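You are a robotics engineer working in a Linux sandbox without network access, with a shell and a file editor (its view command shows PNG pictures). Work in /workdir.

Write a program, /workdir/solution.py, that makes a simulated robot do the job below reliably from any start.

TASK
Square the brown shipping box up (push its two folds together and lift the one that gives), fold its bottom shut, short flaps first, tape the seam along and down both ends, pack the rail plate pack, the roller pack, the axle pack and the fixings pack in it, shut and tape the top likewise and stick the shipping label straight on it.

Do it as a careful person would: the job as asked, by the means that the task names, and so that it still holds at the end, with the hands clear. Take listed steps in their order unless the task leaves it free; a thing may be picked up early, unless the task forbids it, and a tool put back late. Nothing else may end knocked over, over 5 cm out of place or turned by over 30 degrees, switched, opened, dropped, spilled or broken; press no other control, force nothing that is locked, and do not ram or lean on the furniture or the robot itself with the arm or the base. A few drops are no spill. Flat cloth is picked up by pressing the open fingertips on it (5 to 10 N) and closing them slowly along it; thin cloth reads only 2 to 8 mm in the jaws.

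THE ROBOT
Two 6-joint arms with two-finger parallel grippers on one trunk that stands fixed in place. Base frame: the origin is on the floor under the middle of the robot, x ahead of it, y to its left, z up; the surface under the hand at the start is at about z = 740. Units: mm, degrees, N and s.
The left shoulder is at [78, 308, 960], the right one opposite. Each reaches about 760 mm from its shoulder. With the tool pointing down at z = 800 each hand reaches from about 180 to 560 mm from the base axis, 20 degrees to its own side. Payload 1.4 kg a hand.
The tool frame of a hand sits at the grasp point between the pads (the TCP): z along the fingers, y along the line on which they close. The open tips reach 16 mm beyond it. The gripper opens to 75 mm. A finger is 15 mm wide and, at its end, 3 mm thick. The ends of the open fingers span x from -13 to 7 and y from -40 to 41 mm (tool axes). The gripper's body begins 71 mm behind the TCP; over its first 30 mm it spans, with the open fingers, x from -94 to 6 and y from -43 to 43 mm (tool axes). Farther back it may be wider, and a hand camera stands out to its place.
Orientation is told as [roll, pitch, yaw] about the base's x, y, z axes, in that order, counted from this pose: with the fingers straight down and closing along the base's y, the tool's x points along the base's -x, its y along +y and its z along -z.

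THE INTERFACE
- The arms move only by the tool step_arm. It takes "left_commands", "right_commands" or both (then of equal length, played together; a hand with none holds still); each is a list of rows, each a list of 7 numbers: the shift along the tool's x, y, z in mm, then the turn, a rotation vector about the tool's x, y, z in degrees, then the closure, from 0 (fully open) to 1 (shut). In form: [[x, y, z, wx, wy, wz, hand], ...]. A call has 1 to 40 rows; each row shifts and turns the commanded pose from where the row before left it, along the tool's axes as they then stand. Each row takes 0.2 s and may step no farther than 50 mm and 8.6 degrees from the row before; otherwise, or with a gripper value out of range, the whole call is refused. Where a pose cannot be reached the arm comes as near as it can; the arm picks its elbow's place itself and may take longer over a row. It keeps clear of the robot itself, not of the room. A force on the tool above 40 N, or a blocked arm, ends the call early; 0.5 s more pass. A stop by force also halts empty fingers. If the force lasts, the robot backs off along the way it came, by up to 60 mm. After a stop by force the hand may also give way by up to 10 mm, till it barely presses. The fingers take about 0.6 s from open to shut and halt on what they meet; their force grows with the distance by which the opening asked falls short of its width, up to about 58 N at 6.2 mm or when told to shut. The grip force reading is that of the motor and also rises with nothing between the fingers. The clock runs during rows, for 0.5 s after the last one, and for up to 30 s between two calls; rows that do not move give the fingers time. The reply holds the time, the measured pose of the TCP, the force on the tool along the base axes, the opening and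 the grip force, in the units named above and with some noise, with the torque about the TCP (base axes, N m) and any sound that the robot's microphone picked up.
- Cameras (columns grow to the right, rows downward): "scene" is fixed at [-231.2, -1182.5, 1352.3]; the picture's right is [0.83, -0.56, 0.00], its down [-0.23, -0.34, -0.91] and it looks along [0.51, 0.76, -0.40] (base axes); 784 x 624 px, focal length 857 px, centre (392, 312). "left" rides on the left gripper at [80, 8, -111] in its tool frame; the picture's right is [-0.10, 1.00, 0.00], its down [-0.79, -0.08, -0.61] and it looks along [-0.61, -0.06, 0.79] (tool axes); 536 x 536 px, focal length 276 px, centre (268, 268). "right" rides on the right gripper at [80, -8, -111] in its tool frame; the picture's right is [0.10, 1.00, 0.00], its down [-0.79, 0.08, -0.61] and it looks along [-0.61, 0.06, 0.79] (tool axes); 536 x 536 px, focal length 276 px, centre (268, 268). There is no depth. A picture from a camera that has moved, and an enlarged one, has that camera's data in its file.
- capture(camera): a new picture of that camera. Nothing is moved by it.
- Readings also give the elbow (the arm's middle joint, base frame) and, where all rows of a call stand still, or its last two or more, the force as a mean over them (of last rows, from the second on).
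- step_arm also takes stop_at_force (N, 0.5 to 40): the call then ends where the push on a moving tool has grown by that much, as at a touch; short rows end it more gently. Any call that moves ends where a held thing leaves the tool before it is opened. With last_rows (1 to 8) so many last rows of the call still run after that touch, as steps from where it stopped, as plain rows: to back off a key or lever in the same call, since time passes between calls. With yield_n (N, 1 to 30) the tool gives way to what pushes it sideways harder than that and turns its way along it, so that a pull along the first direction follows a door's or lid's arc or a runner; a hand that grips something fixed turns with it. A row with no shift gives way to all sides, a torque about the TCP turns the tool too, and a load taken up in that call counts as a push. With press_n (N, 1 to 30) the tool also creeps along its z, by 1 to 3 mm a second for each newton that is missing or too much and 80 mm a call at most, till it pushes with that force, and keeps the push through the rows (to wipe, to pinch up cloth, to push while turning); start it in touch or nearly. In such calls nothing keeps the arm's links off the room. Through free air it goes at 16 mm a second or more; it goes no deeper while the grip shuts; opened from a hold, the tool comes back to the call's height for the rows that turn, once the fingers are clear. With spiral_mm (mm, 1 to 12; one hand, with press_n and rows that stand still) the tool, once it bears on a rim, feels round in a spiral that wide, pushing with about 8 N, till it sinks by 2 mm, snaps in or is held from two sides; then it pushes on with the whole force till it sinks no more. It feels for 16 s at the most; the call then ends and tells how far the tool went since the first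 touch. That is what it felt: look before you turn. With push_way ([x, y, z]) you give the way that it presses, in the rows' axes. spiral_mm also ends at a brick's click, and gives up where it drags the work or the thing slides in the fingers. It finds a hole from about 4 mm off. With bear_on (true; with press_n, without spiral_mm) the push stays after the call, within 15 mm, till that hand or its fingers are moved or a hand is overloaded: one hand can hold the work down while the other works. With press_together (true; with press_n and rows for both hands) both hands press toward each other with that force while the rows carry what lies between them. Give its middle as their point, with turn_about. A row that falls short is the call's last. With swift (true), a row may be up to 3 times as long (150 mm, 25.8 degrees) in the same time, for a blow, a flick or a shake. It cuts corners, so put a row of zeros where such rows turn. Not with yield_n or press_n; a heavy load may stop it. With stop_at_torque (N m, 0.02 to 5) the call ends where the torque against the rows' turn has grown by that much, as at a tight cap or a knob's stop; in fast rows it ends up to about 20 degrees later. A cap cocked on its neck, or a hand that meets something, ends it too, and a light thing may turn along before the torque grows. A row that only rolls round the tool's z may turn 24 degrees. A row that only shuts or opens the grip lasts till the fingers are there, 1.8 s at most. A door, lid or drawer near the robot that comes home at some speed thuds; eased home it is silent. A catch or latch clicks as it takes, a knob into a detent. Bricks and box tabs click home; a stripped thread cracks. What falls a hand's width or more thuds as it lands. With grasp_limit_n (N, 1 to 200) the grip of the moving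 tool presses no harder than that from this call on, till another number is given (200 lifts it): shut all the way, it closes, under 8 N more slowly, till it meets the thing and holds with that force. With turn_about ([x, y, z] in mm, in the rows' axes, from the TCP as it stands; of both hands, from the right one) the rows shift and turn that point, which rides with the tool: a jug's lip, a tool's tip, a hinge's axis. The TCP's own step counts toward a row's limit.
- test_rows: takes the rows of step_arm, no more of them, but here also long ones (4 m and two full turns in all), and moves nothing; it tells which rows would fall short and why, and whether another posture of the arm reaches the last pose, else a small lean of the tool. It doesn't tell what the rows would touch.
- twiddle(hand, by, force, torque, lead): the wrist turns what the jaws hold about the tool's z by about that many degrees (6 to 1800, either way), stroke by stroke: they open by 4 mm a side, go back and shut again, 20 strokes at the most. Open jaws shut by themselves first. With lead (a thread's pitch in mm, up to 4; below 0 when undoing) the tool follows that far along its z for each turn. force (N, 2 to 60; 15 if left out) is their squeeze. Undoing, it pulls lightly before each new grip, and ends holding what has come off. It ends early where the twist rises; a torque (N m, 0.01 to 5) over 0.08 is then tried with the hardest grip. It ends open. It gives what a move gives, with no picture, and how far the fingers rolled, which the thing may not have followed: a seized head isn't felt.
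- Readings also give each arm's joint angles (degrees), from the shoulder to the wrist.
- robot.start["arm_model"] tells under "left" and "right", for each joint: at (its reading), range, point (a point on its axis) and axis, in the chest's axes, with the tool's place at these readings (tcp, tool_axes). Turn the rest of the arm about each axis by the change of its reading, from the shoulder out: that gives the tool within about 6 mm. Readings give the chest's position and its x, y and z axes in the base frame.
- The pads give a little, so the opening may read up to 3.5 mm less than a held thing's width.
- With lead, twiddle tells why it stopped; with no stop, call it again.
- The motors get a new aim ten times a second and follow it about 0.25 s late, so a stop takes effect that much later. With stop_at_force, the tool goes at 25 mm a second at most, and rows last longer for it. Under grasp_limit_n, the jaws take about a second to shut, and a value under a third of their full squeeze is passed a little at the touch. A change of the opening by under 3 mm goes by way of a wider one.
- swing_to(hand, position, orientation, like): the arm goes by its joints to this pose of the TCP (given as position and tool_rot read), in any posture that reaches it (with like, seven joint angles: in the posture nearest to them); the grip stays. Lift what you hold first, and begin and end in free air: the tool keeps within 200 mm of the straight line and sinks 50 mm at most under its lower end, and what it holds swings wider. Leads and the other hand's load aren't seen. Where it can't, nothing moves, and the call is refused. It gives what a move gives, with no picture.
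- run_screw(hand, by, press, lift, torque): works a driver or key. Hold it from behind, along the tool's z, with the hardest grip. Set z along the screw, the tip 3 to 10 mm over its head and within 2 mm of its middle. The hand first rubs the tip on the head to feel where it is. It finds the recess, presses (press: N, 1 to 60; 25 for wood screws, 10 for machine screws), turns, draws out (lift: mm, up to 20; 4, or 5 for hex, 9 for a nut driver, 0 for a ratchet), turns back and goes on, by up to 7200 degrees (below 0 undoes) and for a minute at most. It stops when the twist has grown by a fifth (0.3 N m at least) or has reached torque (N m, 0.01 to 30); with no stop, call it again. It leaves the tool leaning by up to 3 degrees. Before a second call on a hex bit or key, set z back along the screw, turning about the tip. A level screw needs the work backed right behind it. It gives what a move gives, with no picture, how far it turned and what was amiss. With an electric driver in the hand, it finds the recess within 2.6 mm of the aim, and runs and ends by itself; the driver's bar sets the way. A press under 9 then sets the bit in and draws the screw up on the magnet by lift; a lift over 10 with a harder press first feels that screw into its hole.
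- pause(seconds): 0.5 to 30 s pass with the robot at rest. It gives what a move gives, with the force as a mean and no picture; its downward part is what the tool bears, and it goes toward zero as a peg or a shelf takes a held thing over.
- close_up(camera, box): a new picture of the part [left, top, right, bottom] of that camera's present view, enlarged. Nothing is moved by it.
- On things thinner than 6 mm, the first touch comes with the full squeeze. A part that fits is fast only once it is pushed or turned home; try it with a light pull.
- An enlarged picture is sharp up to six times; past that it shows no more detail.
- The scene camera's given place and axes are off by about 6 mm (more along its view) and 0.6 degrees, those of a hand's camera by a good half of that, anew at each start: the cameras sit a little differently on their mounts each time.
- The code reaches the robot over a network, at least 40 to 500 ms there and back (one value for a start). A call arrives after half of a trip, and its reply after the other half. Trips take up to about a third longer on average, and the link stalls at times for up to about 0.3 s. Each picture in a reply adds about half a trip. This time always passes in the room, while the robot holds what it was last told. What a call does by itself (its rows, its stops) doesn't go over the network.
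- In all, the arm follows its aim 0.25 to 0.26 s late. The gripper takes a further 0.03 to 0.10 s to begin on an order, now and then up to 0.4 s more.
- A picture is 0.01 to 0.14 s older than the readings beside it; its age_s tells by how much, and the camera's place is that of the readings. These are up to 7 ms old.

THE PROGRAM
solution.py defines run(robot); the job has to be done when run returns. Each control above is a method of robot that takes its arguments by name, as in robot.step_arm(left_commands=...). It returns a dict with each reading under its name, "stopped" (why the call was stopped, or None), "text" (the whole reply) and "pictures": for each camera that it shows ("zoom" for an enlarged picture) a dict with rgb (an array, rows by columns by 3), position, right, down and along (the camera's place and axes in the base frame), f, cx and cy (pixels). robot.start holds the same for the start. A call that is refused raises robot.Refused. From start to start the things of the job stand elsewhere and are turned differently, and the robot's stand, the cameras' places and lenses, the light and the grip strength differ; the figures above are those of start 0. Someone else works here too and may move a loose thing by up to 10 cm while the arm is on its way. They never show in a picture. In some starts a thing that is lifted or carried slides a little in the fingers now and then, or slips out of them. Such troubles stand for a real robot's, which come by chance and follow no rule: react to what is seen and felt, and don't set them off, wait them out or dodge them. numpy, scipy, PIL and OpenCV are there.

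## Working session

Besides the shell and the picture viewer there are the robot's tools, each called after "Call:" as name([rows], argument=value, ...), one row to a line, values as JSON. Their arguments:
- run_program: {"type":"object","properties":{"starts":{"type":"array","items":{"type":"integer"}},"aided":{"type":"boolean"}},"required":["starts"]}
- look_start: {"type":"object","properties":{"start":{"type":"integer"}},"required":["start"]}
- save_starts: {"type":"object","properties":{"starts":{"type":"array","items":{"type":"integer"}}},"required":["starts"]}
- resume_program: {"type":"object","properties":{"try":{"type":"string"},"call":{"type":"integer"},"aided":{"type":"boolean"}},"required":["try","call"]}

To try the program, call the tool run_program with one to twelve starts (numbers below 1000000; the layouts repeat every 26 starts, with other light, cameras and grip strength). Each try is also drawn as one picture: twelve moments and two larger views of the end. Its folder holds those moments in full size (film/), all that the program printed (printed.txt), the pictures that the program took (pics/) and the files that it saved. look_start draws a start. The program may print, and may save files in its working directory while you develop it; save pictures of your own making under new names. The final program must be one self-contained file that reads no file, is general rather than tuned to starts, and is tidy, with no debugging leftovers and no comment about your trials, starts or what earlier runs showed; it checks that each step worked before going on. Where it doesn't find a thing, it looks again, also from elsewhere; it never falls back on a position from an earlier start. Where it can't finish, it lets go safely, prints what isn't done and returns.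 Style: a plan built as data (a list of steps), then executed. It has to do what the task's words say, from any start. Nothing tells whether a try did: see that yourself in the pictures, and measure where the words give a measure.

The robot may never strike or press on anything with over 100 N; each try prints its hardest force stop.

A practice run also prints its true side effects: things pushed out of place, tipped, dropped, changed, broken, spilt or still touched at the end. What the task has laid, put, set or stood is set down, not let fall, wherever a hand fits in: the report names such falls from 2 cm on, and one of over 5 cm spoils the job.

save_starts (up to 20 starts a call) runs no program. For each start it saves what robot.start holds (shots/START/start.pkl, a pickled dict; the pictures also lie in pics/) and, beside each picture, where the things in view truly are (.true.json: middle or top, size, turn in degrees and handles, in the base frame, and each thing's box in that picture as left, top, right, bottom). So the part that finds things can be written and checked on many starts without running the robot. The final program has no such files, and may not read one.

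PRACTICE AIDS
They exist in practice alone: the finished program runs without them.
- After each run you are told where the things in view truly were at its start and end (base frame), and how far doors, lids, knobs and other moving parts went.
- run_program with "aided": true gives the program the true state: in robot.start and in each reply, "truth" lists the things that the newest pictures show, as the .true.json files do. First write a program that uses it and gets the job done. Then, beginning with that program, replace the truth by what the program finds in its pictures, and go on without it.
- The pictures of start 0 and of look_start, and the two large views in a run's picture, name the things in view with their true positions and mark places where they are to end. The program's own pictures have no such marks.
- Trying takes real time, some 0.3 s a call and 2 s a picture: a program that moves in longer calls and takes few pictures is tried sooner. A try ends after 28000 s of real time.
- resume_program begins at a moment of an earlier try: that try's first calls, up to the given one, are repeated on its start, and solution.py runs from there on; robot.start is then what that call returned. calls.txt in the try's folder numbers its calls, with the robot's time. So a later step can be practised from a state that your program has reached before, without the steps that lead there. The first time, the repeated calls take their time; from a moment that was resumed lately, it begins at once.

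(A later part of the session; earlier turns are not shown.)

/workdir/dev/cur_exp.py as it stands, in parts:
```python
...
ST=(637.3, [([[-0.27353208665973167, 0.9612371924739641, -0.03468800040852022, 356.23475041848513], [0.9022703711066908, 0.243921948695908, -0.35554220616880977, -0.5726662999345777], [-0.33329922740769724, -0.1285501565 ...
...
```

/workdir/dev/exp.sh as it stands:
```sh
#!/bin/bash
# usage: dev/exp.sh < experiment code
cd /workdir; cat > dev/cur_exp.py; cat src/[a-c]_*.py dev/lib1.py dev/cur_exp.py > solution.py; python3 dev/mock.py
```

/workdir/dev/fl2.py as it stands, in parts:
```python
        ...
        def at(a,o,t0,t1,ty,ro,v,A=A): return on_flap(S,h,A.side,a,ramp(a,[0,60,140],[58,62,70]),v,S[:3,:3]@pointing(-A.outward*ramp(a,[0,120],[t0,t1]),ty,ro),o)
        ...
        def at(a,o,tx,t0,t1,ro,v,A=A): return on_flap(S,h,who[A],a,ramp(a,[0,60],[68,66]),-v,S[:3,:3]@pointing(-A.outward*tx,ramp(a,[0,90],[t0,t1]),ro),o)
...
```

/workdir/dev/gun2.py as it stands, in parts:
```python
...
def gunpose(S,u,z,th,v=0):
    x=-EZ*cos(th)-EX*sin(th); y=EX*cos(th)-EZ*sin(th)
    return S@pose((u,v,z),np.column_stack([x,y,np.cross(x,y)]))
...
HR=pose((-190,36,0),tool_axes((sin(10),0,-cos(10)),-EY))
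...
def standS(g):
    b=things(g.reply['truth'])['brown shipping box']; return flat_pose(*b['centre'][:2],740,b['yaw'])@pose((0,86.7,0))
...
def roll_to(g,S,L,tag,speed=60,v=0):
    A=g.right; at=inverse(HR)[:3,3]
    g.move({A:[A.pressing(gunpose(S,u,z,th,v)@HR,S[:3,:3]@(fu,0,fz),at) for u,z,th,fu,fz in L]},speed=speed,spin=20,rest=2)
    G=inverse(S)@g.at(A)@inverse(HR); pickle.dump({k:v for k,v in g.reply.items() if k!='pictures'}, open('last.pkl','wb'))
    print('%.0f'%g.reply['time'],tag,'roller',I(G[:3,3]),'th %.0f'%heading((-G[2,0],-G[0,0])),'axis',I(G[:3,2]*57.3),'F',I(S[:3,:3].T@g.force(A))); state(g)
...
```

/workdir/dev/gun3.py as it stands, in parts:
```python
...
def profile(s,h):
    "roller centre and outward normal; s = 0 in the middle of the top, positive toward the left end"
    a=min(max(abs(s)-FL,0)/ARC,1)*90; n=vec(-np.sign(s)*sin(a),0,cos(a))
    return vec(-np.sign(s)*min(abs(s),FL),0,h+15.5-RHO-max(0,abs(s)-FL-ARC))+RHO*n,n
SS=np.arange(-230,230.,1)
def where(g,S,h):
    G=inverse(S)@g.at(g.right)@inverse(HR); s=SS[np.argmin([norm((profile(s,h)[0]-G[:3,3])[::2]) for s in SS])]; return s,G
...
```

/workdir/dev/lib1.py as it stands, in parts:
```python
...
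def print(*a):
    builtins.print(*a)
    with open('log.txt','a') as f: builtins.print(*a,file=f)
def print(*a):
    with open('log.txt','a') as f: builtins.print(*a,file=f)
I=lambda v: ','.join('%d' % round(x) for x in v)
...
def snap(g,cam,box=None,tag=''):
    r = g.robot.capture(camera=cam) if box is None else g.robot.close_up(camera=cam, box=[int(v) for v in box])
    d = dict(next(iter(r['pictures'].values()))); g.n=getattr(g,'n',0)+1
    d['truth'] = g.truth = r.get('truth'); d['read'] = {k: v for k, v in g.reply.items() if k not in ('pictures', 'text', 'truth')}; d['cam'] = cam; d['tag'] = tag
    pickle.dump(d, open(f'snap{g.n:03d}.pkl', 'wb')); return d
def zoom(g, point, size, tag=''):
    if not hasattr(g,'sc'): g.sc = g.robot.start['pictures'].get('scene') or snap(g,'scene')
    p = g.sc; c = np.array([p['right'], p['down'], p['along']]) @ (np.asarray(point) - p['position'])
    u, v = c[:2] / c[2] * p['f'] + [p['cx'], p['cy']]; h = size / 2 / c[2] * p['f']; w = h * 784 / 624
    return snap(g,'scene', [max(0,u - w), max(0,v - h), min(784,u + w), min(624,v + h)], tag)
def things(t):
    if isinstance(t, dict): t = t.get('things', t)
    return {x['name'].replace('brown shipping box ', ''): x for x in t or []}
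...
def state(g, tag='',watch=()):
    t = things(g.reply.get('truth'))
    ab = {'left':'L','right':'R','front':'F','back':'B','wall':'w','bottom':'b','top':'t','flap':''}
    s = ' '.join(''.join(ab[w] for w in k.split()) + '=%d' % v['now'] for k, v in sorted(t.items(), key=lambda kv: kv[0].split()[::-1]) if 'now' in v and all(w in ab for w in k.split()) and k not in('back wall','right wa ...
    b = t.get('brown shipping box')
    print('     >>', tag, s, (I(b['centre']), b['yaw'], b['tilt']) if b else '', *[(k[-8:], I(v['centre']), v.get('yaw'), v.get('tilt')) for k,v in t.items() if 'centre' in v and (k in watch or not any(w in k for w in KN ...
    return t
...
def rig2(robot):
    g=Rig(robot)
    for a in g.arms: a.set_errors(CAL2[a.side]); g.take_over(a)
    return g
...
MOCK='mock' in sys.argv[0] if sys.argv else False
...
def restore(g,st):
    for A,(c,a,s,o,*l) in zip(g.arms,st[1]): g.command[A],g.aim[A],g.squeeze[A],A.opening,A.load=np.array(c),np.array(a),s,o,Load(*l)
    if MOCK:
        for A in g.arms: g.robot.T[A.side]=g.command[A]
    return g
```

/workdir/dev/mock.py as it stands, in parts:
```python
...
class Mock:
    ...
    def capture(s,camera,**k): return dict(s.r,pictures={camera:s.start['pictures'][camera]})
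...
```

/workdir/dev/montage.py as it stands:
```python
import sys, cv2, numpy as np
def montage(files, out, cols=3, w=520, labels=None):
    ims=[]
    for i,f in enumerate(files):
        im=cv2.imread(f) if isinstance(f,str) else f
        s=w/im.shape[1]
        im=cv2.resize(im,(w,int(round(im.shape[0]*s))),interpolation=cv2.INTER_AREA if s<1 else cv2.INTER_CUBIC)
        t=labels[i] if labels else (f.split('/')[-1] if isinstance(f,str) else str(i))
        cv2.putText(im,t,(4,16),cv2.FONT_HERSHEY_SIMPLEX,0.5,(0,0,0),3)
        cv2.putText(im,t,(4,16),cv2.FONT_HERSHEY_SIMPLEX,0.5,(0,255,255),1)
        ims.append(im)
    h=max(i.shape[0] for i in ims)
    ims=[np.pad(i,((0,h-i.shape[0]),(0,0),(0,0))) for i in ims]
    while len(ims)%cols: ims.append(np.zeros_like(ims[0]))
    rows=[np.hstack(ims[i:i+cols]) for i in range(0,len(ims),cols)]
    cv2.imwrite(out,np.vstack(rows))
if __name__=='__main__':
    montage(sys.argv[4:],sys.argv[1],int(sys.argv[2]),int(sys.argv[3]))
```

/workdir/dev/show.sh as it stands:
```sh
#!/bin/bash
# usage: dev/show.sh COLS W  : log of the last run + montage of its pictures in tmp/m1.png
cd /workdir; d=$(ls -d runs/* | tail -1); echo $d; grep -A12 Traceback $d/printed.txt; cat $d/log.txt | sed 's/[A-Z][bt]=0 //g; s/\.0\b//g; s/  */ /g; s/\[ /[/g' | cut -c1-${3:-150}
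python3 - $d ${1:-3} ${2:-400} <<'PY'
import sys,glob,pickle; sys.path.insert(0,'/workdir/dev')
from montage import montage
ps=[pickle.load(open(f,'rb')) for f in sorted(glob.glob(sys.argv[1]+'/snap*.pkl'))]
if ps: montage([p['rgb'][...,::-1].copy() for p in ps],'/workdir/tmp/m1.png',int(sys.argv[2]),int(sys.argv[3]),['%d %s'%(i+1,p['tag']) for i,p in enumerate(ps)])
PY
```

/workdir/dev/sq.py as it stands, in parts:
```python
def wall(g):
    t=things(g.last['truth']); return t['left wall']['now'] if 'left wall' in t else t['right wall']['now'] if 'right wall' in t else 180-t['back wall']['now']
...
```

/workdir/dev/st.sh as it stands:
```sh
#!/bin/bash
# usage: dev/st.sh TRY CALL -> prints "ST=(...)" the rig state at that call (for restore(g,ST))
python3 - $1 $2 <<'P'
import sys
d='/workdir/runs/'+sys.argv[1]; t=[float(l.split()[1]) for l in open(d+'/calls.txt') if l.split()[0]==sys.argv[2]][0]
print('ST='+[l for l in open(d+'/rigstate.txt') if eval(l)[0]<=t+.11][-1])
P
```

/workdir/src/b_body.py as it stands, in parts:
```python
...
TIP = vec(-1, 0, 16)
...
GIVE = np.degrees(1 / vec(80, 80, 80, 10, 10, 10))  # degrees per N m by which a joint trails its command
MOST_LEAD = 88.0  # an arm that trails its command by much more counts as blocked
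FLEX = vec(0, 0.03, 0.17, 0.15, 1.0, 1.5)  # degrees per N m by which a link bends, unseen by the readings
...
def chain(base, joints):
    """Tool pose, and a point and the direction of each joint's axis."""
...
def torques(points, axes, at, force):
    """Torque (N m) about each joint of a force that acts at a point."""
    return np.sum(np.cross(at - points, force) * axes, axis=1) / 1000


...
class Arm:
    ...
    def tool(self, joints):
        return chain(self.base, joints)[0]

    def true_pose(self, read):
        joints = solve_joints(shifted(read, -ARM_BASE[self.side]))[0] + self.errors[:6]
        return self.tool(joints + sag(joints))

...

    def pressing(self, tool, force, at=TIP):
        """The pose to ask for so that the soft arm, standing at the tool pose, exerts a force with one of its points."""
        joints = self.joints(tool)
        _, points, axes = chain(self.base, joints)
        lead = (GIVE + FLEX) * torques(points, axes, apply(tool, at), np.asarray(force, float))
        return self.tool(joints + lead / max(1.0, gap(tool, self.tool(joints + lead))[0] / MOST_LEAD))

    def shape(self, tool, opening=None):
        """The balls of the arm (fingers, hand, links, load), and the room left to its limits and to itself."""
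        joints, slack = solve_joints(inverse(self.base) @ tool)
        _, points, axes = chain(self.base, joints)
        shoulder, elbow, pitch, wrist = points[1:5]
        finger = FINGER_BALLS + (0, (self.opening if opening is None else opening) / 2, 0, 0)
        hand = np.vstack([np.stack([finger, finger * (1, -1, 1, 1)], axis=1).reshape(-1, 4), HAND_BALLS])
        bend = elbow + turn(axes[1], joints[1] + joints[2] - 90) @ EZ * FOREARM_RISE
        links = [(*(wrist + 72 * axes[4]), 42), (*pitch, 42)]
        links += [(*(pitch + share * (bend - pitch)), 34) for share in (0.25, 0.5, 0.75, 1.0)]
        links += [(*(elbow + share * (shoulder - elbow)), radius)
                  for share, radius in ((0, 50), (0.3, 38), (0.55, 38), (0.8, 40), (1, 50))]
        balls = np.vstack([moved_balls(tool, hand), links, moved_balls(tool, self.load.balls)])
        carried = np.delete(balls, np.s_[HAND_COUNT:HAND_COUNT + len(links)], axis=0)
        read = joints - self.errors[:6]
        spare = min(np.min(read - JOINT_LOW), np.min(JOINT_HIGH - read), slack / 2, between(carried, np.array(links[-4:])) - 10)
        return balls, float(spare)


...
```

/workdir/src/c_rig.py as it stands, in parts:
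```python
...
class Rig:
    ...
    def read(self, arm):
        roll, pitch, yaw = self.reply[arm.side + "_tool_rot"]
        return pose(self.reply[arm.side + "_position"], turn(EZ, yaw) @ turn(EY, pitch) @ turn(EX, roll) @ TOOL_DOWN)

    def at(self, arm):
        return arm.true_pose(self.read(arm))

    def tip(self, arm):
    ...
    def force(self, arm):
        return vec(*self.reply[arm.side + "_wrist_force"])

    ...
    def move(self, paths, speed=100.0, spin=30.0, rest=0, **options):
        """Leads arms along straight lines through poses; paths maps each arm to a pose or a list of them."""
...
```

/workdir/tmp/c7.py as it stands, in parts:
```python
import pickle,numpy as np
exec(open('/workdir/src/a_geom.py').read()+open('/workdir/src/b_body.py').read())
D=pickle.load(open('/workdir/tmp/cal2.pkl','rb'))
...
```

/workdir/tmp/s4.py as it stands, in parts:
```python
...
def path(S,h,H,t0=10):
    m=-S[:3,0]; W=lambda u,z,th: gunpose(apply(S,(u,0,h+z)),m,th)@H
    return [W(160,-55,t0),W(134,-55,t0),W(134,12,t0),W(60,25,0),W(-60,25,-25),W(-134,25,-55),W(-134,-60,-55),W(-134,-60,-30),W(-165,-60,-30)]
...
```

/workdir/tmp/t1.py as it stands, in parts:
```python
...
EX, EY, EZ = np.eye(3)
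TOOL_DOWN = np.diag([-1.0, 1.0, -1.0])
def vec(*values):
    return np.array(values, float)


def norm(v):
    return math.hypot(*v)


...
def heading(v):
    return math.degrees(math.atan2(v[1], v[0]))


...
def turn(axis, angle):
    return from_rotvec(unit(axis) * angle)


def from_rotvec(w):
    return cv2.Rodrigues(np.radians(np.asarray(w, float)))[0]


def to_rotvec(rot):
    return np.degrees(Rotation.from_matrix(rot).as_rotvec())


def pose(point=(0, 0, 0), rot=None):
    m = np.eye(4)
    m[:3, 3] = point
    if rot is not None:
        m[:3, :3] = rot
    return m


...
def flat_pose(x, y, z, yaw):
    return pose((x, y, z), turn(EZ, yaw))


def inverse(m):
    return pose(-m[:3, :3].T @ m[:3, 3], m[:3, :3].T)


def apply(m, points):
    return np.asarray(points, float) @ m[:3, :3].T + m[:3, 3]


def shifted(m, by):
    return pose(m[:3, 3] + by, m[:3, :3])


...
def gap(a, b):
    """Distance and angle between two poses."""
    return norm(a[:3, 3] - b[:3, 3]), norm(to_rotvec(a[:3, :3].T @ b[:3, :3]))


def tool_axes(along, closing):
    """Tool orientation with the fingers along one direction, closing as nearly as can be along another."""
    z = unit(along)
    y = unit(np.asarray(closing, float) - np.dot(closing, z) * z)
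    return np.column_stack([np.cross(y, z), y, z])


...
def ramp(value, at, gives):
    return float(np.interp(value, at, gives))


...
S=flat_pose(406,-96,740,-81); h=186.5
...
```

View /workdir/tmp/m1.png

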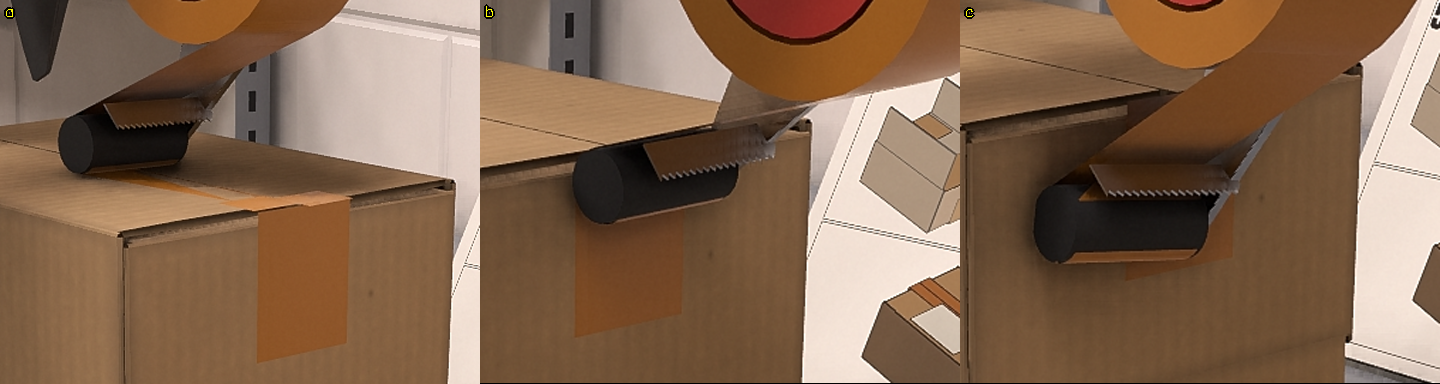

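```bash
cd /workdir
python3 - <<'E'
s=open('/workdir/src/b_body.py').read()
i=s.index("    def pressing(self"); j=s.index("    def shape(self")
s=s[:i]+'''    def strain(self, tool, force, at):
        """The joint angles at a pose, and their torques when a point of the tool exerts a force."""
        joints = self.joints(tool)
        _, points, axes = chain(self.base, joints)
        return joints, torques(points, axes, apply(tool, at), np.asarray(force, float))

    def pressing(self, tool, force, at=TIP):
        """The pose to ask for so that the soft arm, standing at the tool pose, exerts a force with one of its points."""
        joints, torque = self.strain(tool, force, at)
        lead = (GIVE + FLEX) * torque
        return self.tool(joints + lead / max(1.0, gap(tool, self.tool(joints + lead))[0] / MOST_LEAD))

    def bent(self, tool, force, at=TIP):
        """Where the tool really is when exerting a force bends the links."""
        joints, torque = self.strain(tool, force, at)
        return self.tool(joints - FLEX * torque)

'''+s[j:]
open('/workdir/src/b_body.py','w').write(s)
s=open('/workdir/src/c_rig.py').read()
s=s.replace('''        return arm.true_pose(self.read(arm))
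''','''        tool = arm.true_pose(self.read(arm))
        return arm.bent(tool, arm.load.weight * EZ, arm.load.centre) if arm.load.weight else tool
''')
open('/workdir/src/c_rig.py','w').write(s)
s=open('/workdir/dev/gun3.py').read()
s=s[:s.index('def where')]+'''def where(g,S,h,F=0*EZ):
    G=inverse(S)@g.right.bent(g.at(g.right),F,inverse(HR)[:3,3])@inverse(HR); s=SS[np.argmin([norm((profile(s,h)[0]-G[:3,3])[::2]) for s in SS])]; return s,G
def stroke(g,S,h,s,end,th,force,step=lambda s: 7 if FL-12<abs(s)<FL+ARC+12 else 22):
    A=g.right; at=inverse(HR)[:3,3]
    for i in range(30):
        to=min(end,s+step(s)); p,n=profile(to,h); t=np.cross(n,EY); n=profile(s+2,h)[1]; q=p+g.trim[0]*t+g.trim[1]*EY
        D=gunpose(np.eye(4),q[0],q[2],th(to),q[1]); F=-S[:3,:3]@n*force(to)
        g.move({A:A.pressing(S@pose(q,from_rotvec(g.trim[2:])@D[:3,:3])@HR,F,at)},speed=50,spin=20,rest=1)
        s,G=where(g,S,h,F); p2,n=profile(s,h)
        if MOCK: s=to
        else: g.trim=np.clip(g.trim+.45*vec(np.clip(to-s,-8,8),-G[1,3],*to_rotvec(D[:3,:3]@G[:3,:3].T)),-20,20)
        t=things(g.reply.get('truth')); b=t.get('brown shipping box')
        print('to %d s %d v %.0f n %.0f th %.0f'%(to,s,G[1,3],(G[:3,3]-p2)@n,heading((-G[2,0],-G[0,0]))),'ax',I(G[::2,2][:2]*57.3),'F',I(S[:3,:3].T@g.force(A)+(0,0,4.5)),'trim',I(g.trim),*((I((inverse(S)@standS(g))[:2,3]),b['yaw']) if b else ()),t.get('red tape gun',{}).get('tilt'))
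        if s>=end-4: break
    return s
'''
open('/workdir/dev/gun3.py','w').write(s)
E
( cat dev/fl2.py dev/gun2.py dev/gun3.py; dev/st.sh 040_start2 153; cat <<'E'
def run(robot):
    g=restore(rig2(robot),ST); S=flat_pose(403.5,-91,740,-78); h=186.5; g.trim=vec(0,-5,0,0,0)
    th=lambda s: ramp(s,[-150,-15,130],[10,5,-55]); f=lambda s: ramp(s,[-160,-140,120,150],[6,8,8,2])
    roll_to(g,S,[(150,133,10,0,0)],'near',v=-5)
    s=stroke(g,S,h,-192,-192,th,f); s=stroke(g,S,h,s,-25,th,f)
    A=g.left; T=g.at(A); g.move({A:[T,shifted(T,(0,0,30))]}); state(g); zoom(g,apply(S,(0,0,h)),230)
    g.move({A:[shifted(T,(-20,120,70)),pose((300,420,980),turn(EY,-20)@TOOL_DOWN)]})
    s=stroke(g,S,h,s,105,th,f); state(g); zoom(g,apply(S,(0,0,h)),230)
    s=stroke(g,S,h,s,192,th,f); state(g); snap(g,'scene')
    g.move({A:pose((450,330,860),tool_axes((.1,-.55,-1),(-1,0,0)))}); snap(g,'left')
E
) | FROM=/workdir/runs/040_start2/last.pkl dev/exp.sh 2>&1 | tail
```

```text
reach ok
```

```bash
cd /workdir; cat >> dev/lib1.py <<'E'
def hzoom(g,side,point,size):
    p=next(iter(g.robot.capture(camera=side)['pictures'].values())); c = np.array([p['right'], p['down'], p['along']]) @ (np.asarray(point) - p['position'])
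    u, v = c[:2] / c[2] * p['f'] + [p['cx'], p['cy']]; h = size / 2 / c[2] * p['f']
    return snap(g,side,[max(0,u-h),max(0,v-h),min(536,u+h),min(536,v+h)])
E
sed -i "s|g.move({A:pose((450,330,860),tool_axes((.1,-.55,-1),(-1,0,0)))}); snap(g,'left')|g.move({A:pose((520,300,870),tool_axes((.1,-1,-.5),(-1,0,0)))}); hzoom(g,'left',apply(S,(-120,0,h-20)),260)|" dev/cur_exp.py; cp dev/cur_exp.py tmp/e.py; FROM=/workdir/runs/040_start2/last.pkl dev/exp.sh < tmp/e.py
```

```text
reach ok
```

Call:
resume_program(try="040_start2", call=153, aided=true)

```text
start 2: the program ran to its end; ended at 744 s after 101 calls; force stops 0; side effects: order gun is still touched; picture: runs/042_start2/film.png
truly, at the start (base frame, mm): brown shipping box middle [428.0, -150.0, 742.0], turned -75.0 degrees; rail plate pack middle [421.0, 72.0, 754.0], turned 174.0 degrees; brown shipping box inside top [385.0, -162.0, 828.0], turned -75.0 degrees; roller pack middle [397.0, 161.0, 755.0], turned 19.0 degrees; axle pack middle [502.0, 164.0, 751.0], turned 88.0 degrees; fixings pack middle [419.0, 299.0, 757.0], turned 63.0 degrees; shipping label middle [655.0, 160.0, 815.0], turned -70.0 degrees; brown shipping box left bottom flap middle [332.0, -140.0, 749.0], turned to 0.0 degrees (shut 90.0, open 0.0); brown shipping box front bottom flap middle [338.0, -175.0, 742.0], turned to 0.0 degrees (shut 90.0, open 0.0); brown shipping box left wall middle [419.0, -116.0, 749.0], turned to 2.0 degrees (shut 90.0, open 0.0); brown shipping box left top flap middle [506.0, -93.0, 749.0], turned to 0.0 degrees (shut 90.0, open 0.0); brown shipping box front top flap middle [519.0, -126.0, 742.0], turned to 0.0 degrees (shut 90.0, open 0.0); brown shipping box back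 bottom flap middle [382.0, -339.0, 752.0], turned to 0.0 degrees (shut 90.0, open 0.0); brown shipping box back wall middle [473.0, -314.0, 752.0], turned to 178.0 degrees (shut 90.0, open 0.0); brown shipping box right bottom flap middle [395.0, -372.0, 745.0], turned to -0.0 degrees (shut 90.0, open 0.0); brown shipping box right wall middle [482.0, -348.0, 745.0], turned to 2.0 degrees (shut 90.0, open 0.0)
truly, at the end (base frame, mm): brown shipping box middle [291.0, 6.0, 876.0], turned -80.0 degrees; rail plate pack middle [308.0, 291.0, 754.0], turned -122.0 degrees; roller pack middle [395.0, 170.0, 755.0], turned 10.0 degrees; axle pack middle [502.0, 164.0, 751.0], turned 88.0 degrees; fixings pack middle [419.0, 299.0, 757.0], turned 63.0 degrees; shipping label middle [655.0, 160.0, 815.0], turned -70.0 degrees; red tape gun middle [374.0, -158.0, 990.0], turned -76.0 degrees; brown shipping box right bottom flap middle [393.0, -58.0, 923.0], turned to 90.5 degrees (shut 90.0, open 0.0); brown shipping box right wall middle [399.0, -101.0, 876.0], turned to 87.7 degrees (shut 90.0, open 0.0); brown shipping box front bottom flap middle [325.0, 13.0, 953.0], turned to 53.2 degrees (shut 90.0, open 0.0); brown shipping box back bottom flap middle [429.0, 25.0, 953.0], turned to 53.2 degrees (shut 90.0, open 0.0); brown shipping box left wall middle [355.0, 139.0, 876.0], turned to 87.7 degrees (shut 90.0, open 0.0); label feeder middle [679.0, 169.0, 777.0], turned -70.0 degrees; brown shipping box left top flap middle [355.0, 139.0, 787.0], turned to 0.1 degrees (shut 90.0, open 0.0); brown shipping box back wall middle [463.0, 32.0, 876.0], turned to 92.3 degrees (shut 90.0, open 0.0); brown shipping box right top flap middle [399.0, -101.0, 787.0], turned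 to -0.0 degrees (shut 90.0, open 0.0)
truly, parts that move: brown shipping box left bottom flap turns from 90 (shut) to 0 (open) degrees: 0 at the start, 0 to 92 on the way, 91.8 at the end; brown shipping box front bottom flap turns from 90 (shut) to 0 (open) degrees: 0 at the start, 0 to 90.3 on the way, 53.2 at the end; brown shipping box left wall turns from 90 (shut) to 0 (open) degrees: 2 at the start, 2 to 87.7 on the way, 87.7 at the end; brown shipping box left top flap turns from 90 (shut) to 0 (open) degrees: 0 at the start, 0 to 0.1 on the way, 0.1 at the end; brown shipping box front top flap turns from 90 (shut) to 0 (open) degrees: 0 at the start, 0 to 0.9 on the way, 0.7 at the end; brown shipping box back bottom flap turns from 90 (shut) to 0 (open) degrees: 0 at the start, 0 to 90.3 on the way, 53.2 at the end; brown shipping box back wall turns from 90 (shut) to 0 (open) degrees: 178 at the start, 92.3 to 178 on the way, 92.3 at the end; brown shipping box right bottom flap turns from 90 (shut) to 0 (open) degrees: -0 at the start, -0 to 91 on the way, 90.5 at the end
```

```bash
cd /workdir; dev/show.sh 4 400 300
```

```text
runs/042_start2
640 near roller 150,-1,137 th 10 axis 1,-57,0 F 1,0,-3
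 >> Bb=90 Fb=90 Lb=92 Rb=91 Lw=87 ('318,-108,876', -78, 90) ('tape gun', '449,-311,1005', 97, 91)
to -192 s -189 v -1 n 7 th 10 ax 1,-1 F 9,-2,2 trim -1,-4,0,0,0 -1,1 -78 91
to -167 s -173 v -5 n 7 th 10 ax 0,1 F 7,0,-1 trim 1,-2,0,0,0 -1,1 -78 90
to -151 s -155 v -4 n 5 th 10 ax -1,1 F 8,0,0 trim 3,-1,0,0,0 -4,1 -77 90
to -148 s -151 v -4 n 5 th 10 ax 0,1 F 8,0,-2 trim 4,1,1,0,0 -5,1 -77 90
to -144 s -146 v -2 n 1 th 10 ax 0,0 F 8,-1,0 trim 5,2,1,0,0 -8,3 -77 90
to -139 s -143 v -2 n 0 th 10 ax 0,1 F 9,0,0 trim 7,3,1,0,1 -8,2 -77 90
to -136 s -142 v -2 n -1 th 10 ax -1,1 F 9,2,2 trim 10,4,2,0,1 -8,2 -77 90
to -135 s -142 v -3 n -2 th 9 ax -1,1 F 8,0,0 trim 13,5,2,0,1 -8,2 -77 90
to -135 s -142 v -3 n -2 th 9 ax 0,1 F 10,1,1 trim 16,6,3,0,1 -9,2 -77 90
to -135 s -142 v -2 n -2 th 9 ax 0,1 F 9,1,1 trim 19,7,3,0,1 -9,2 -77 90
to -135 s -141 v -3 n -2 th 9 ax 0,1 F 9,0,-1 trim 20,8,3,0,1 -9,2 -77 90
to -134 s -140 v -3 n -2 th 9 ax 0,1 F 8,1,2 trim 20,10,4,0,2 -9,2 -77 90
to -133 s -141 v -3 n -3 th 9 ax 0,1 F 9,1,1 trim 20,11,4,0,2 -9,2 -77 90
to -134 s -141 v -2 n -2 th 9 ax 0,0 F 8,0,1 trim 20,12,4,1,2 -9,2 -77 90
to -134 s -142 v -2 n -3 th 9 ax 0,0 F 8,1,1 trim 20,12,4,1,2 -9,3 -77 90
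to -135 s -142 v -1 n -2 th 10 ax 0,0 F 7,0,2 trim 20,13,4,1,2 -9,3 -77 90
to -135 s -142 v -1 n -3 th 10 ax 0,0 F 8,0,1 trim 20,14,4,1,2 -9,3 -77 90
to -135 s -142 v -1 n -3 th 10 ax 0,0 F 7,-1,1 trim 20,14,4,1,2 -11,3 -76 90
to -135 s -142 v -1 n -3 th 10 ax 0,0 F 8,-1,0 trim 20,14,4,1,2 -11,3 -76 90
to -135 s -142 v -1 n -3 th 10 ax 0,0 F 8,-1,1 trim 20,15,4,1,2 -11,3 -76 90
to -135 s -142 v -1 n -3 th 10 ax 0,0 F 9,-1,0 trim 20,15,4,0,2 -11,3 -76 90
to -135 s -142 v -0 n -3 th 10 ax 0,0 F 9,-1,1 trim 20,15,4,0,2 -11,3 -76 90
to -135 s -142 v 1 n -4 th 9 ax 0,0 F 10,0,1 trim 20,15,4,0,2 -10,4 -76 91
to -135 s -142 v 1 n -4 th 9 ax 0,0 F 9,1,1 trim 20,14,4,0,2 -10,4 -76 91
to -135 s -142 v 1 n -4 th 9 ax 0,0 F 9,0,1 trim 20,14,4,0,2 -10,4 -76 91
to -135 s -142 v 1 n -4 th 9 ax 0,0 F 9,0,1 trim 20,13,4,0,2 -10,4 -76 91
to -135 s -141 v 1 n -4 th 9 ax 0,0 F 8,0,0 trim 20,13,4,0,2 -11,4 -76 91
to -134 s -141 v 1 n -4 th 9 ax 0,0 F 9,1,1 trim 20,13,4,0,1 -11,4 -76 91
to -134 s -141 v 1 n -4 th 9 ax 0,0 F 9,0,1 trim 20,12,4,0,1 -11,4 -76 91
to -134 s -141 v 1 n -5 th 9 ax 0,0 F 9,-1,1 trim 20,12,4,0,1 -11,4 -76 91
to -134 s -140 v 1 n -5 th 9 ax 0,0 F 9,0,1 trim 20,11,4,0,1 -11,4 -76 91
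 >> Bb=64 Fb=60 Lb=91 Rb=90 Lw=87 ('305,-33,876', -79, 90) ('tape gun', '426,-245,1046', 114, 88)
to -133 s -41 v -37 n -7 th 21 ax 10,3 F 1,0,2 trim 16,20,6,-5,-3 -103,-2 -79 87
to -19 s -37 v -51 n -81 th -8 ax -2,9 F 0,-1,0 trim 20,20,10,1,-3 -108,-3 -79 81
to -15 s -28 v -42 n -83 th -2 ax -1,4 F -1,1,1 trim 20,20,12,4,-2 -108,-3 -79 86
to -6 s -23 v -41 n -86 th -3 ax -1,3 F 1,0,1 trim 20,20,13,6,-1 -108,-3 -79 87
to -1 s -23 v -41 n -88 th -4 ax -1,2 F 1,2,1 trim 20,20,14,8,-1 -108,-3 -79 88
to -1 s -22 v -38 n -90 th -3 ax -1,1 F 0,0,0 trim 20,20,14,8,0 -109,-3 -79 90
to 0 s -20 v -38 n -89 th -2 ax -1,0 F 0,0,1 trim 20,20,15,9,0 -110,-2 -79 90
to 2 s -20 v -38 n -90 th -2 ax -1,0 F 0,1,1 trim 20,20,15,9,0 -111,-2 -79 90
to 2 s -20 v -38 n -90 th -2 ax -1,0 F 1,0,0 trim 20,20,15,9,0 -111,-2 -79 90
to 2 s -17 v -38 n -88 th -2 ax 0,0 F 0,0,1 trim 20,20,15,9,0 -115,-3 -79 90
to 5 s -17 v -40 n -91 th -3 ax 0,0 F 2,-1,1 trim 20,20,15,9,0 -115,-3 -79 90
to 5 s -16 v -38 n -89 th -3 ax 0,0 F 1,0,-1 trim 20,20,15,9,0 -115,-3 -79 90
to 6 s -16 v -37 n -88 th -4 ax 0,0 F 1,0,2 trim 20,20,15,9,0 -115,-3 -79 91
to 6 s -17 v -38 n -90 th -4 ax 0,0 F 1,-1,0 trim 20,20,15,9,0 -115,-3 -79 90
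to 5 s -17 v -38 n -90 th -4 ax 0,0 F 0,1,0 trim 20,20,14,9,0 -116,-3 -79 90
to 5 s -17 v -38 n -90 th -3 ax 0,0 F 0,-1,0 trim 20,20,14,10,0 -116,-3 -79 90
to 5 s -17 v -38 n -90 th -3 ax 0,0 F 1,-1,0 trim 20,20,14,10,0 -116,-3 -79 90
to 5 s -17 v -38 n -90 th -3 ax 0,0 F 0,0,0 trim 20,20,14,10,0 -116,-3 -79 90
to 5 s -17 v -38 n -90 th -3 ax 0,0 F 0,-1,0 trim 20,20,14,10,0 -116,-3 -79 90
to 5 s -17 v -38 n -90 th -3 ax 0,0 F 1,0,1 trim 20,20,14,10,0 -116,-3 -79 90
to 5 s -16 v -38 n -90 th -3 ax 0,0 F 0,0,1 trim 20,20,14,10,0 -116,-3 -79 90
to 6 s -16 v -38 n -90 th -3 ax 0,0 F 1,1,1 trim 20,20,14,9,0 -116,-3 -79 90
to 6 s -16 v -38 n -90 th -3 ax 0,0 F 1,0,0 trim 20,20,14,9,0 -116,-3 -79 90
to 6 s -16 v -38 n -90 th -4 ax 0,0 F 2,0,0 trim 20,20,15,9,0 -116,-3 -79 90
to 6 s -16 v -39 n -90 th -4 ax 0,0 F 0,0,-1 trim 20,20,15,9,0 -116,-3 -79 90
to 6 s -16 v -39 n -90 th -4 ax 0,0 F 1,-1,1 trim 20,20,15,9,0 -116,-3 -79 90
to 6 s -16 v -37 n -88 th -4 ax 0,0 F 2,-1,-1 trim 20,20,15,9,0 -116,-3 -79 90
to 6 s -16 v -37 n -88 th -4 ax 0,0 F 2,0,0 trim 20,20,14,9,0 -116,-3 -79 90
to 6 s -16 v -39 n -89 th -4 ax 0,0 F 0,0,-1 trim 20,20,15,9,0 -116,-3 -79 90
to 6 s -16 v -39 n -89 th -4 ax 0,0 F 1,0,0 trim 20,20,15,9,0 -116,-3 -79 90
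 >> Bb=53 Fb=53 Lb=91 Rb=90 Lw=87 ('291,5,876', -79, 90) ('tape gun', '374,-159,988', -78, 90)
to 6 s -16 v -38 n -89 th -4 ax 0,0 F 0,0,1 trim 20,20,15,10,0 -117,-3 -79 90
to 6 s -16 v -38 n -89 th -4 ax 0,0 F 0,-1,1 trim 20,20,15,10,0 -117,-3 -79 90
to 6 s -16 v -38 n -89 th -4 ax 0,0 F 1,0,0 trim 20,20,15,10,0 -117,-3 -79 90
to 6 s -16 v -38 n -89 th -4 ax 0,0 F 0,0,-1 trim 20,20,15,10,0 -117,-3 -79 90
to 6 s -16 v -38 n -89 th -4 ax 0,0 F 0,1,0 trim 20,20,15,10,0 -117,-3 -79 90
to 6 s -16 v -38 n -89 th -4 ax 0,0 F 1,0,0 trim 20,20,15,10,0 -117,-3 -79 90
to 6 s -16 v -38 n -89 th -4 ax 0,0 F 0,-1,2 trim 20,20,15,10,0 -117,-3 -79 90
to 6 s -16 v -38 n -89 th -4 ax 0,0 F 0,0,1 trim 20,20,15,10,0 -117,-3 -79 90
to 6 s -16 v -38 n -89 th -4 ax 0,0 F 0,0,1 trim 20,20,15,10,0 -117,-3 -79 90
to 6 s -16 v -38 n -89 th -4 ax 0,0 F 0,0,-1 trim 20,20,15,10,0 -117,-3 -79 90
to 6 s -16 v -38 n -89 th -4 ax 0,0 F 0,0,0 trim 20,20,15,10,0 -117,-3 -79 90
to 6 s -17 v -38 n -89 th -4 ax 0,0 F -1,0,1 trim 20,20,15,10,0 -117,-3 -79 90
to 5 s -17 v -37 n -88 th -3 ax 0,0 F 0,0,0 trim 20,20,15,10,0 -117,-3 -79 90
to 5 s -16 v -38 n -88 th -3 ax 0,0 F 0,1,0 trim 20,20,15,10,0 -115,-3 -80 90
to 6 s -16 v -38 n -88 th -3 ax 0,0 F 0,0,0 trim 20,20,14,9,0 -115,-3 -80 90
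to 6 s -16 v -39 n -89 th -3 ax 0,0 F 0,-1,0 trim 20,20,15,9,0 -115,-3 -80 90
to 6 s -16 v -37 n -87 th -4 ax 0,0 F 0,-1,0 trim 20,20,14,9,0 -115,-3 -80 90
to 6 s -16 v -39 n -88 th -4 ax 0,0 F 0,0,1 trim 20,20,14,9,0 -115,-3 -80 90
to 6 s -16 v -39 n -88 th -4 ax 0,0 F 1,-1,0 trim 20,20,14,9,0 -115,-3 -80 90
to 6 s -16 v -39 n -88 th -4 ax 0,0 F 0,-2,0 trim 20,20,14,9,0 -115,-3 -80 90
to 6 s -16 v -39 n -88 th -4 ax 0,0 F 1,-1,0 trim 20,20,14,9,0 -115,-3 -80 90
to 6 s -16 v -39 n -88 th -4 ax 0,0 F 0,1,0 trim 20,20,15,9,0 -115,-3 -80 90
to 6 s -16 v -39 n -88 th -4 ax 0,0 F 0,-1,1 trim 20,20,15,9,0 -115,-3 -80 90
to 6 s -15 v -38 n -88 th -4 ax 0,0 F 0,-1,1 trim 20,20,15,10,0 -115,-3 -80 90
to 7 s -15 v -38 n -88 th -4 ax 0,0 F 1,0,0 trim 20,20,15,9,0 -115,-3 -80 90
to 7 s -16 v -39 n -88 th -4 ax 0,0 F 0,-1,1 trim 20,20,15,9,0 -115,-3 -80 90
to 6 s -16 v -38 n -88 th -4 ax 0,0 F -1,1,0 trim 20,20,15,10,0 -115,-3 -80 90
to 6 s -16 v -38 n -88 th -4 ax 0,0 F 1,1,1 trim 20,20,15,10,0 -115,-3 -80 90
to 6 s -16 v -38 n -88 th -4 ax 0,0 F 0,-1,1 trim 20,20,15,10,0 -115,-3 -80 90
to 6 s -16 v -38 n -88 th -4 ax 0,0 F -1,0,0 trim 20,20,15,10,0 -115,-3 -80 90
 >> Bb=53 Fb=53 Lb=91 Rb=90 Bt=1 Lw=87 ('291,6,876', -80, 90) ('tape gun', '374,-158,990', -76, 90)
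```

View /workdir/tmp/m1.png

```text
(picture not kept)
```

```bash
cd /workdir
cat > dev/gun3.py <<'E'
def roll(g,S,L,tag,speed=50,learn=.6):
    "L: (u,z,theta,fu,fz) ; trims lateral offset and orientation"
    A=g.right; at=inverse(HR)[:3,3]; path=[]
    for u,z,th,fu,fz in L:
        D=gunpose(np.eye(4),u,z,th,g.trim[0]); F=S[:3,:3]@(fu,0,fz)
        path.append(A.pressing(S@pose(D[:3,3],from_rotvec(g.trim[1:])@D[:3,:3])@HR,F,at))
    g.move({A:path},speed=speed,spin=20,rest=1)
    G=inverse(S)@A.bent(g.at(A),F,at)@inverse(HR)
    if MOCK: G=D
    else: g.trim=np.clip(g.trim+learn*vec(-G[1,3],*to_rotvec(D[:3,:3]@G[:3,:3].T)),-15,15)
    t=things(g.reply.get('truth')); b=t.get('brown shipping box')
    print(tag,I(G[:3,3]),'th %.0f'%heading((-G[2,0],-G[0,0])),'ax',I(G[::2,2][:2]*57.3),'F',I(S[:3,:3].T@g.force(A)+(0,0,4.5)),'trim',I(g.trim),*((I((inverse(S)@standS(g))[:2,3]),b['yaw']) if b else ()),t.get('red tape gun',{}).get('tilt'))
    return G[:3,3]
E
( cat dev/fl2.py dev/gun2.py dev/gun3.py; dev/st.sh 040_start2 153; cat <<'E'
def run(robot):
    g=restore(rig2(robot),ST); S=flat_pose(403.5,-91,740,-78); h=186.5; g.trim=vec(-5,0,0,0); top=h+15.5
    th=lambda u: ramp(-u,[-130,-15,130],[10,5,-55])
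    roll(g,S,[(150,133,10,0,0)],'near'); roll(g,S,[(135.5,133,10,-4,0)],'wall')
    for z in (160,185,197,203,209,215,221):
        p=roll(g,S,[(135.5,z,10,-4,0)],'up')
        if p[2]>top-5: break
    else: return
    zoom(g,apply(S,(100,0,h)),150)
    p=roll(g,S,[(108,top,10,0,0),(108,top,10,0,-6)],'top')
    if p[2]<top-8: return
    for u in (85,55,25): roll(g,S,[(u,top,th(u),0,-6)],'top')
    A=g.left; T=g.at(A); g.move({A:[T,shifted(T,(0,0,30))]}); state(g); zoom(g,apply(S,(50,0,h)),200)
    g.move({A:[shifted(T,(-20,120,70)),pose((330,400,980),turn(EY,-20)@TOOL_DOWN),pose((540,300,870),tool_axes((.1,-1,-.5),(-1,0,0)))]})
    for u in (-10,-45,-80,-105): roll(g,S,[(u,top,th(u),0,-6)],'top')
    zoom(g,apply(S,(-50,0,h)),200)
    roll(g,S,[(-117,top,-55,0,-4)],'edge'); roll(g,S,[(-128,top,-55,0,-2),(-137,top-15,-55,0,0)],'over'); hzoom(g,'left',apply(S,(-120,0,h-20)),200)
    for z in (170,150,135): roll(g,S,[(-135.5,z,-55,1.5,0)],'down')
    hzoom(g,'left',apply(S,(-120,0,h-20)),200)
E
) | FROM=/workdir/runs/040_start2/last.pkl dev/exp.sh 2>&1 | tail
```

```text
!! call 12 {'left': (-1, 38, array([ 22.,  70.,  46.,  89., -55., -48.]))}
```

```bash
cd /workdir; sed "s|pose((540,300,870),tool_axes((.1,-1,-.5)|pose((535,300,865),tool_axes((.17,-1,-.5)|" dev/cur_exp.py > tmp/e.py; FROM=/workdir/runs/040_start2/last.pkl dev/exp.sh < tmp/e.py
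```

```text
reach ok
```

Call:
resume_program(try="040_start2", call=153, aided=true)

```text
start 2: the program ran to its end; ended at 681 s after 29 calls; force stops 0; side effects: order gun is still touched; picture: runs/043_start2/film.png
truly, at the start (base frame, mm): brown shipping box middle [428.0, -150.0, 742.0], turned -75.0 degrees; rail plate pack middle [421.0, 72.0, 754.0], turned 174.0 degrees; brown shipping box inside top [385.0, -162.0, 828.0], turned -75.0 degrees; roller pack middle [397.0, 161.0, 755.0], turned 19.0 degrees; axle pack middle [502.0, 164.0, 751.0], turned 88.0 degrees; fixings pack middle [419.0, 299.0, 757.0], turned 63.0 degrees; shipping label middle [655.0, 160.0, 815.0], turned -70.0 degrees; brown shipping box left bottom flap middle [332.0, -140.0, 749.0], turned to 0.0 degrees (shut 90.0, open 0.0); brown shipping box front bottom flap middle [338.0, -175.0, 742.0], turned to 0.0 degrees (shut 90.0, open 0.0); brown shipping box left wall middle [419.0, -116.0, 749.0], turned to 2.0 degrees (shut 90.0, open 0.0); brown shipping box left top flap middle [506.0, -93.0, 749.0], turned to 0.0 degrees (shut 90.0, open 0.0); brown shipping box front top flap middle [519.0, -126.0, 742.0], turned to 0.0 degrees (shut 90.0, open 0.0); brown shipping box back bottom flap middle [382.0, -339.0, 752.0], turned to 0.0 degrees (shut 90.0, open 0.0); brown shipping box back wall middle [473.0, -314.0, 752.0], turned to 178.0 degrees (shut 90.0, open 0.0); brown shipping box right bottom flap middle [395.0, -372.0, 745.0], turned to -0.0 degrees (shut 90.0, open 0.0); brown shipping box right wall middle [482.0, -348.0, 745.0], turned to 2.0 degrees (shut 90.0, open 0.0)
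truly, at the end (base frame, mm): brown shipping box middle [320.0, -127.0, 876.0], turned -76.0 degrees; rail plate pack middle [308.0, 291.0, 754.0], turned -122.0 degrees; brown shipping box inside top [405.0, -106.0, 921.0], turned -76.0 degrees; roller pack middle [397.0, 161.0, 755.0], turned 19.0 degrees; axle pack middle [502.0, 164.0, 751.0], turned 88.0 degrees; fixings pack middle [419.0, 299.0, 757.0], turned 63.0 degrees; shipping label middle [655.0, 160.0, 815.0], turned -70.0 degrees; red tape gun middle [350.0, 111.0, 1006.0], turned -77.0 degrees; brown shipping box left wall middle [377.0, 9.0, 876.0], turned to 87.7 degrees (shut 90.0, open 0.0); label feeder middle [679.0, 169.0, 777.0], turned -70.0 degrees; brown shipping box left top flap middle [377.0, 9.0, 787.0], turned to -0.0 degrees (shut 90.0, open 0.0); brown shipping box front bottom flap middle [362.0, -116.0, 927.0], turned to 90.3 degrees (shut 90.0, open 0.0); brown shipping box back bottom flap middle [449.0, -102.0, 927.0], turned to 90.2 degrees (shut 90.0, open 0.0); brown shipping box back wall middle [491.0, -92.0, 876.0], turned to 92.3 degrees (shut 90.0, open 0.0); brown shipping box right bottom flap middle [426.0, -185.0, 922.0], turned to 91.0 degrees (shut 90.0, open 0.0); brown shipping box front top flap middle [321.0, -127.0, 783.0], turned to 0.9 degrees (shut 90.0, open 0.0)
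truly, parts that move: brown shipping box left bottom flap turns from 90 (shut) to 0 (open) degrees: 0 at the start, 0 to 92 on the way, 92 at the end; brown shipping box front bottom flap turns from 90 (shut) to 0 (open) degrees: 0 at the start, 0 to 90.3 on the way, 90.3 at the end; brown shipping box left wall turns from 90 (shut) to 0 (open) degrees: 2 at the start, 2 to 87.7 on the way, 87.7 at the end; brown shipping box left top flap turns from 90 (shut) to 0 (open) degrees: 0 at the start, 0 to 0 on the way, -0 at the end; brown shipping box front top flap turns from 90 (shut) to 0 (open) degrees: 0 at the start, 0 to 0.9 on the way, 0.9 at the end; brown shipping box back bottom flap turns from 90 (shut) to 0 (open) degrees: 0 at the start, 0 to 90.3 on the way, 90.2 at the end; brown shipping box back wall turns from 90 (shut) to 0 (open) degrees: 178 at the start, 92.3 to 178 on the way, 92.3 at the end; brown shipping box right bottom flap turns from 90 (shut) to 0 (open) degrees: -0 at the start, -0 to 91 on the way, 91 at the end
```

```bash
cd /workdir; dev/show.sh 5 340 300 | head -40
```

```text
runs/043_start2
near 151,-1,137 th 10 ax 1,0 F 0,1,1 trim -4,0,0,0 -1,0 -78 91
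wall 143,1,136 th 10 ax -1,0 F 6,1,1 trim -5,0,0,0 -1,0 -78 91
up 143,-3,157 th 10 ax -1,1 F 5,0,-1 trim -3,0,0,1 -1,0 -78 90
up 143,-2,181 th 10 ax 0,1 F 4,0,0 trim -2,0,0,1 -1,0 -78 90
up 95,-12,204 th 17 ax 5,0 F 1,2,2 trim 6,1,-4,-2 -1,0 -78 90
top 106,8,206 th 7 ax -2,-1 F 0,1,8 trim 1,0,-2,-1 -1,0 -78 92
top 92,6,206 th 6 ax -1,-1 F 1,0,8 trim -3,0,0,0 -1,0 -78 92
top 65,3,206 th 5 ax 0,-1 F 1,0,7 trim -5,-1,0,0 -1,0 -78 91
top 35,0,206 th 5 ax 0,0 F 1,0,8 trim -5,-1,1,0 -1,0 -78 91
 >> Bb=90 Fb=90 Lb=92 Rb=91 Lw=87 ('318,-108,876', -78, 90) ('tape gun', '419,-188,1077', 93, 91)
top -2,-2,207 th -5 ax 0,0 F 1,-1,7 trim -4,-1,0,1 -1,0 -78 90
top -33,-3,207 th -20 ax 0,0 F 1,0,6 trim -2,0,1,1 -1,0 -78 90
top -69,-3,206 th -35 ax 0,1 F 2,-1,5 trim 0,0,1,1 -1,0 -78 90
top -95,-3,206 th -45 ax 0,0 F 2,-1,6 trim 2,0,1,1 -1,0 -78 90
edge -111,-1,204 th -54 ax 1,0 F 2,-1,3 trim 2,0,0,0 -1,0 -78 91
over -137,3,191 th -54 ax 1,0 F 1,0,0 trim 0,0,0,0 0,0 -78 91
down -125,-2,184 th -56 ax -1,0 F 1,0,0 trim 1,0,0,0 13,-2 -76 91
down -124,-3,164 th -56 ax -1,0 F 0,-1,1 trim 3,0,1,1 15,-3 -76 91
down -124,-1,147 th -55 ax -1,0 F 0,0,1 trim 3,0,1,1 15,-3 -76 91
```

View /workdir/tmp/m1.png

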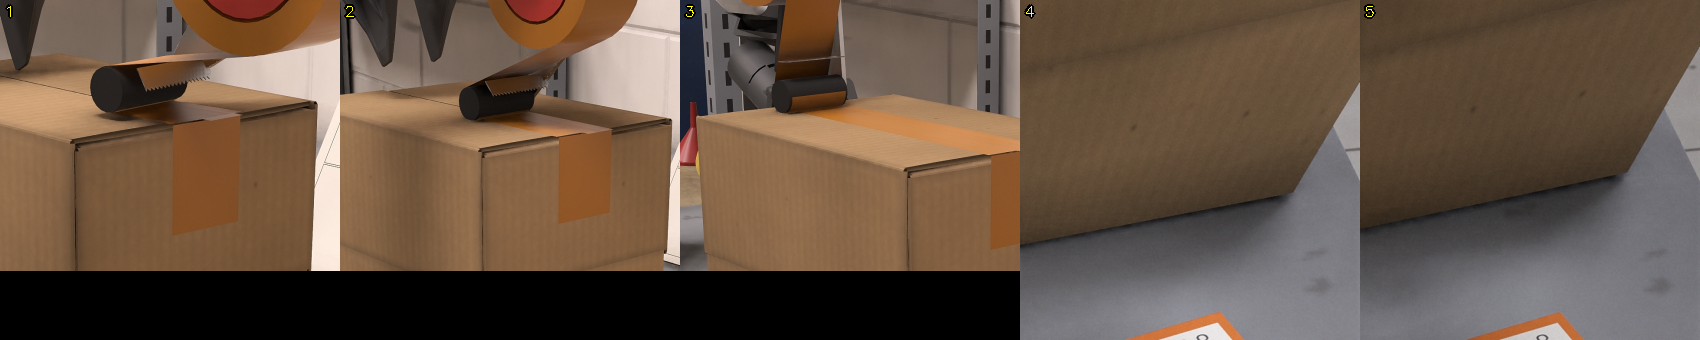

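```bash
cd /workdir
ls runs/043_start2/pics | tr '\n' ' '; tail -12 runs/043_start2/calls.txt | tr '\n' ';'; python3 - <<'E'
import glob,sys,cv2; sys.path.insert(0,'dev')
from montage import montage
fs=sorted(glob.glob('runs/043_start2/pics/*left.png'))[-2:]
montage([cv2.imread(f) for f in fs],'tmp/m1.png',2,536,['a','b'])
E
```

```text
198_scene.json 198_scene.png 205_zoom.json 205_zoom.png 211_zoom.json 211_zoom.png 219_zoom.json 219_zoom.png 222_left.json 222_left.png 223_zoom.json 223_zoom.png 227_left.json 227_left.png 228_zoom.json 228_zoom.png 171 671.9 s step_arm;172 674.1 s step_arm;173 674.1 s close_up;174 675.7 s step_arm;175 677.1 s step_arm;176 677.1 s capture;177 677.2 s close_up;178 678.6 s step_arm;179 679.8 s step_arm;180 680.9 s step_arm;181 681.0 s capture;182 681.0 s close_up;
```

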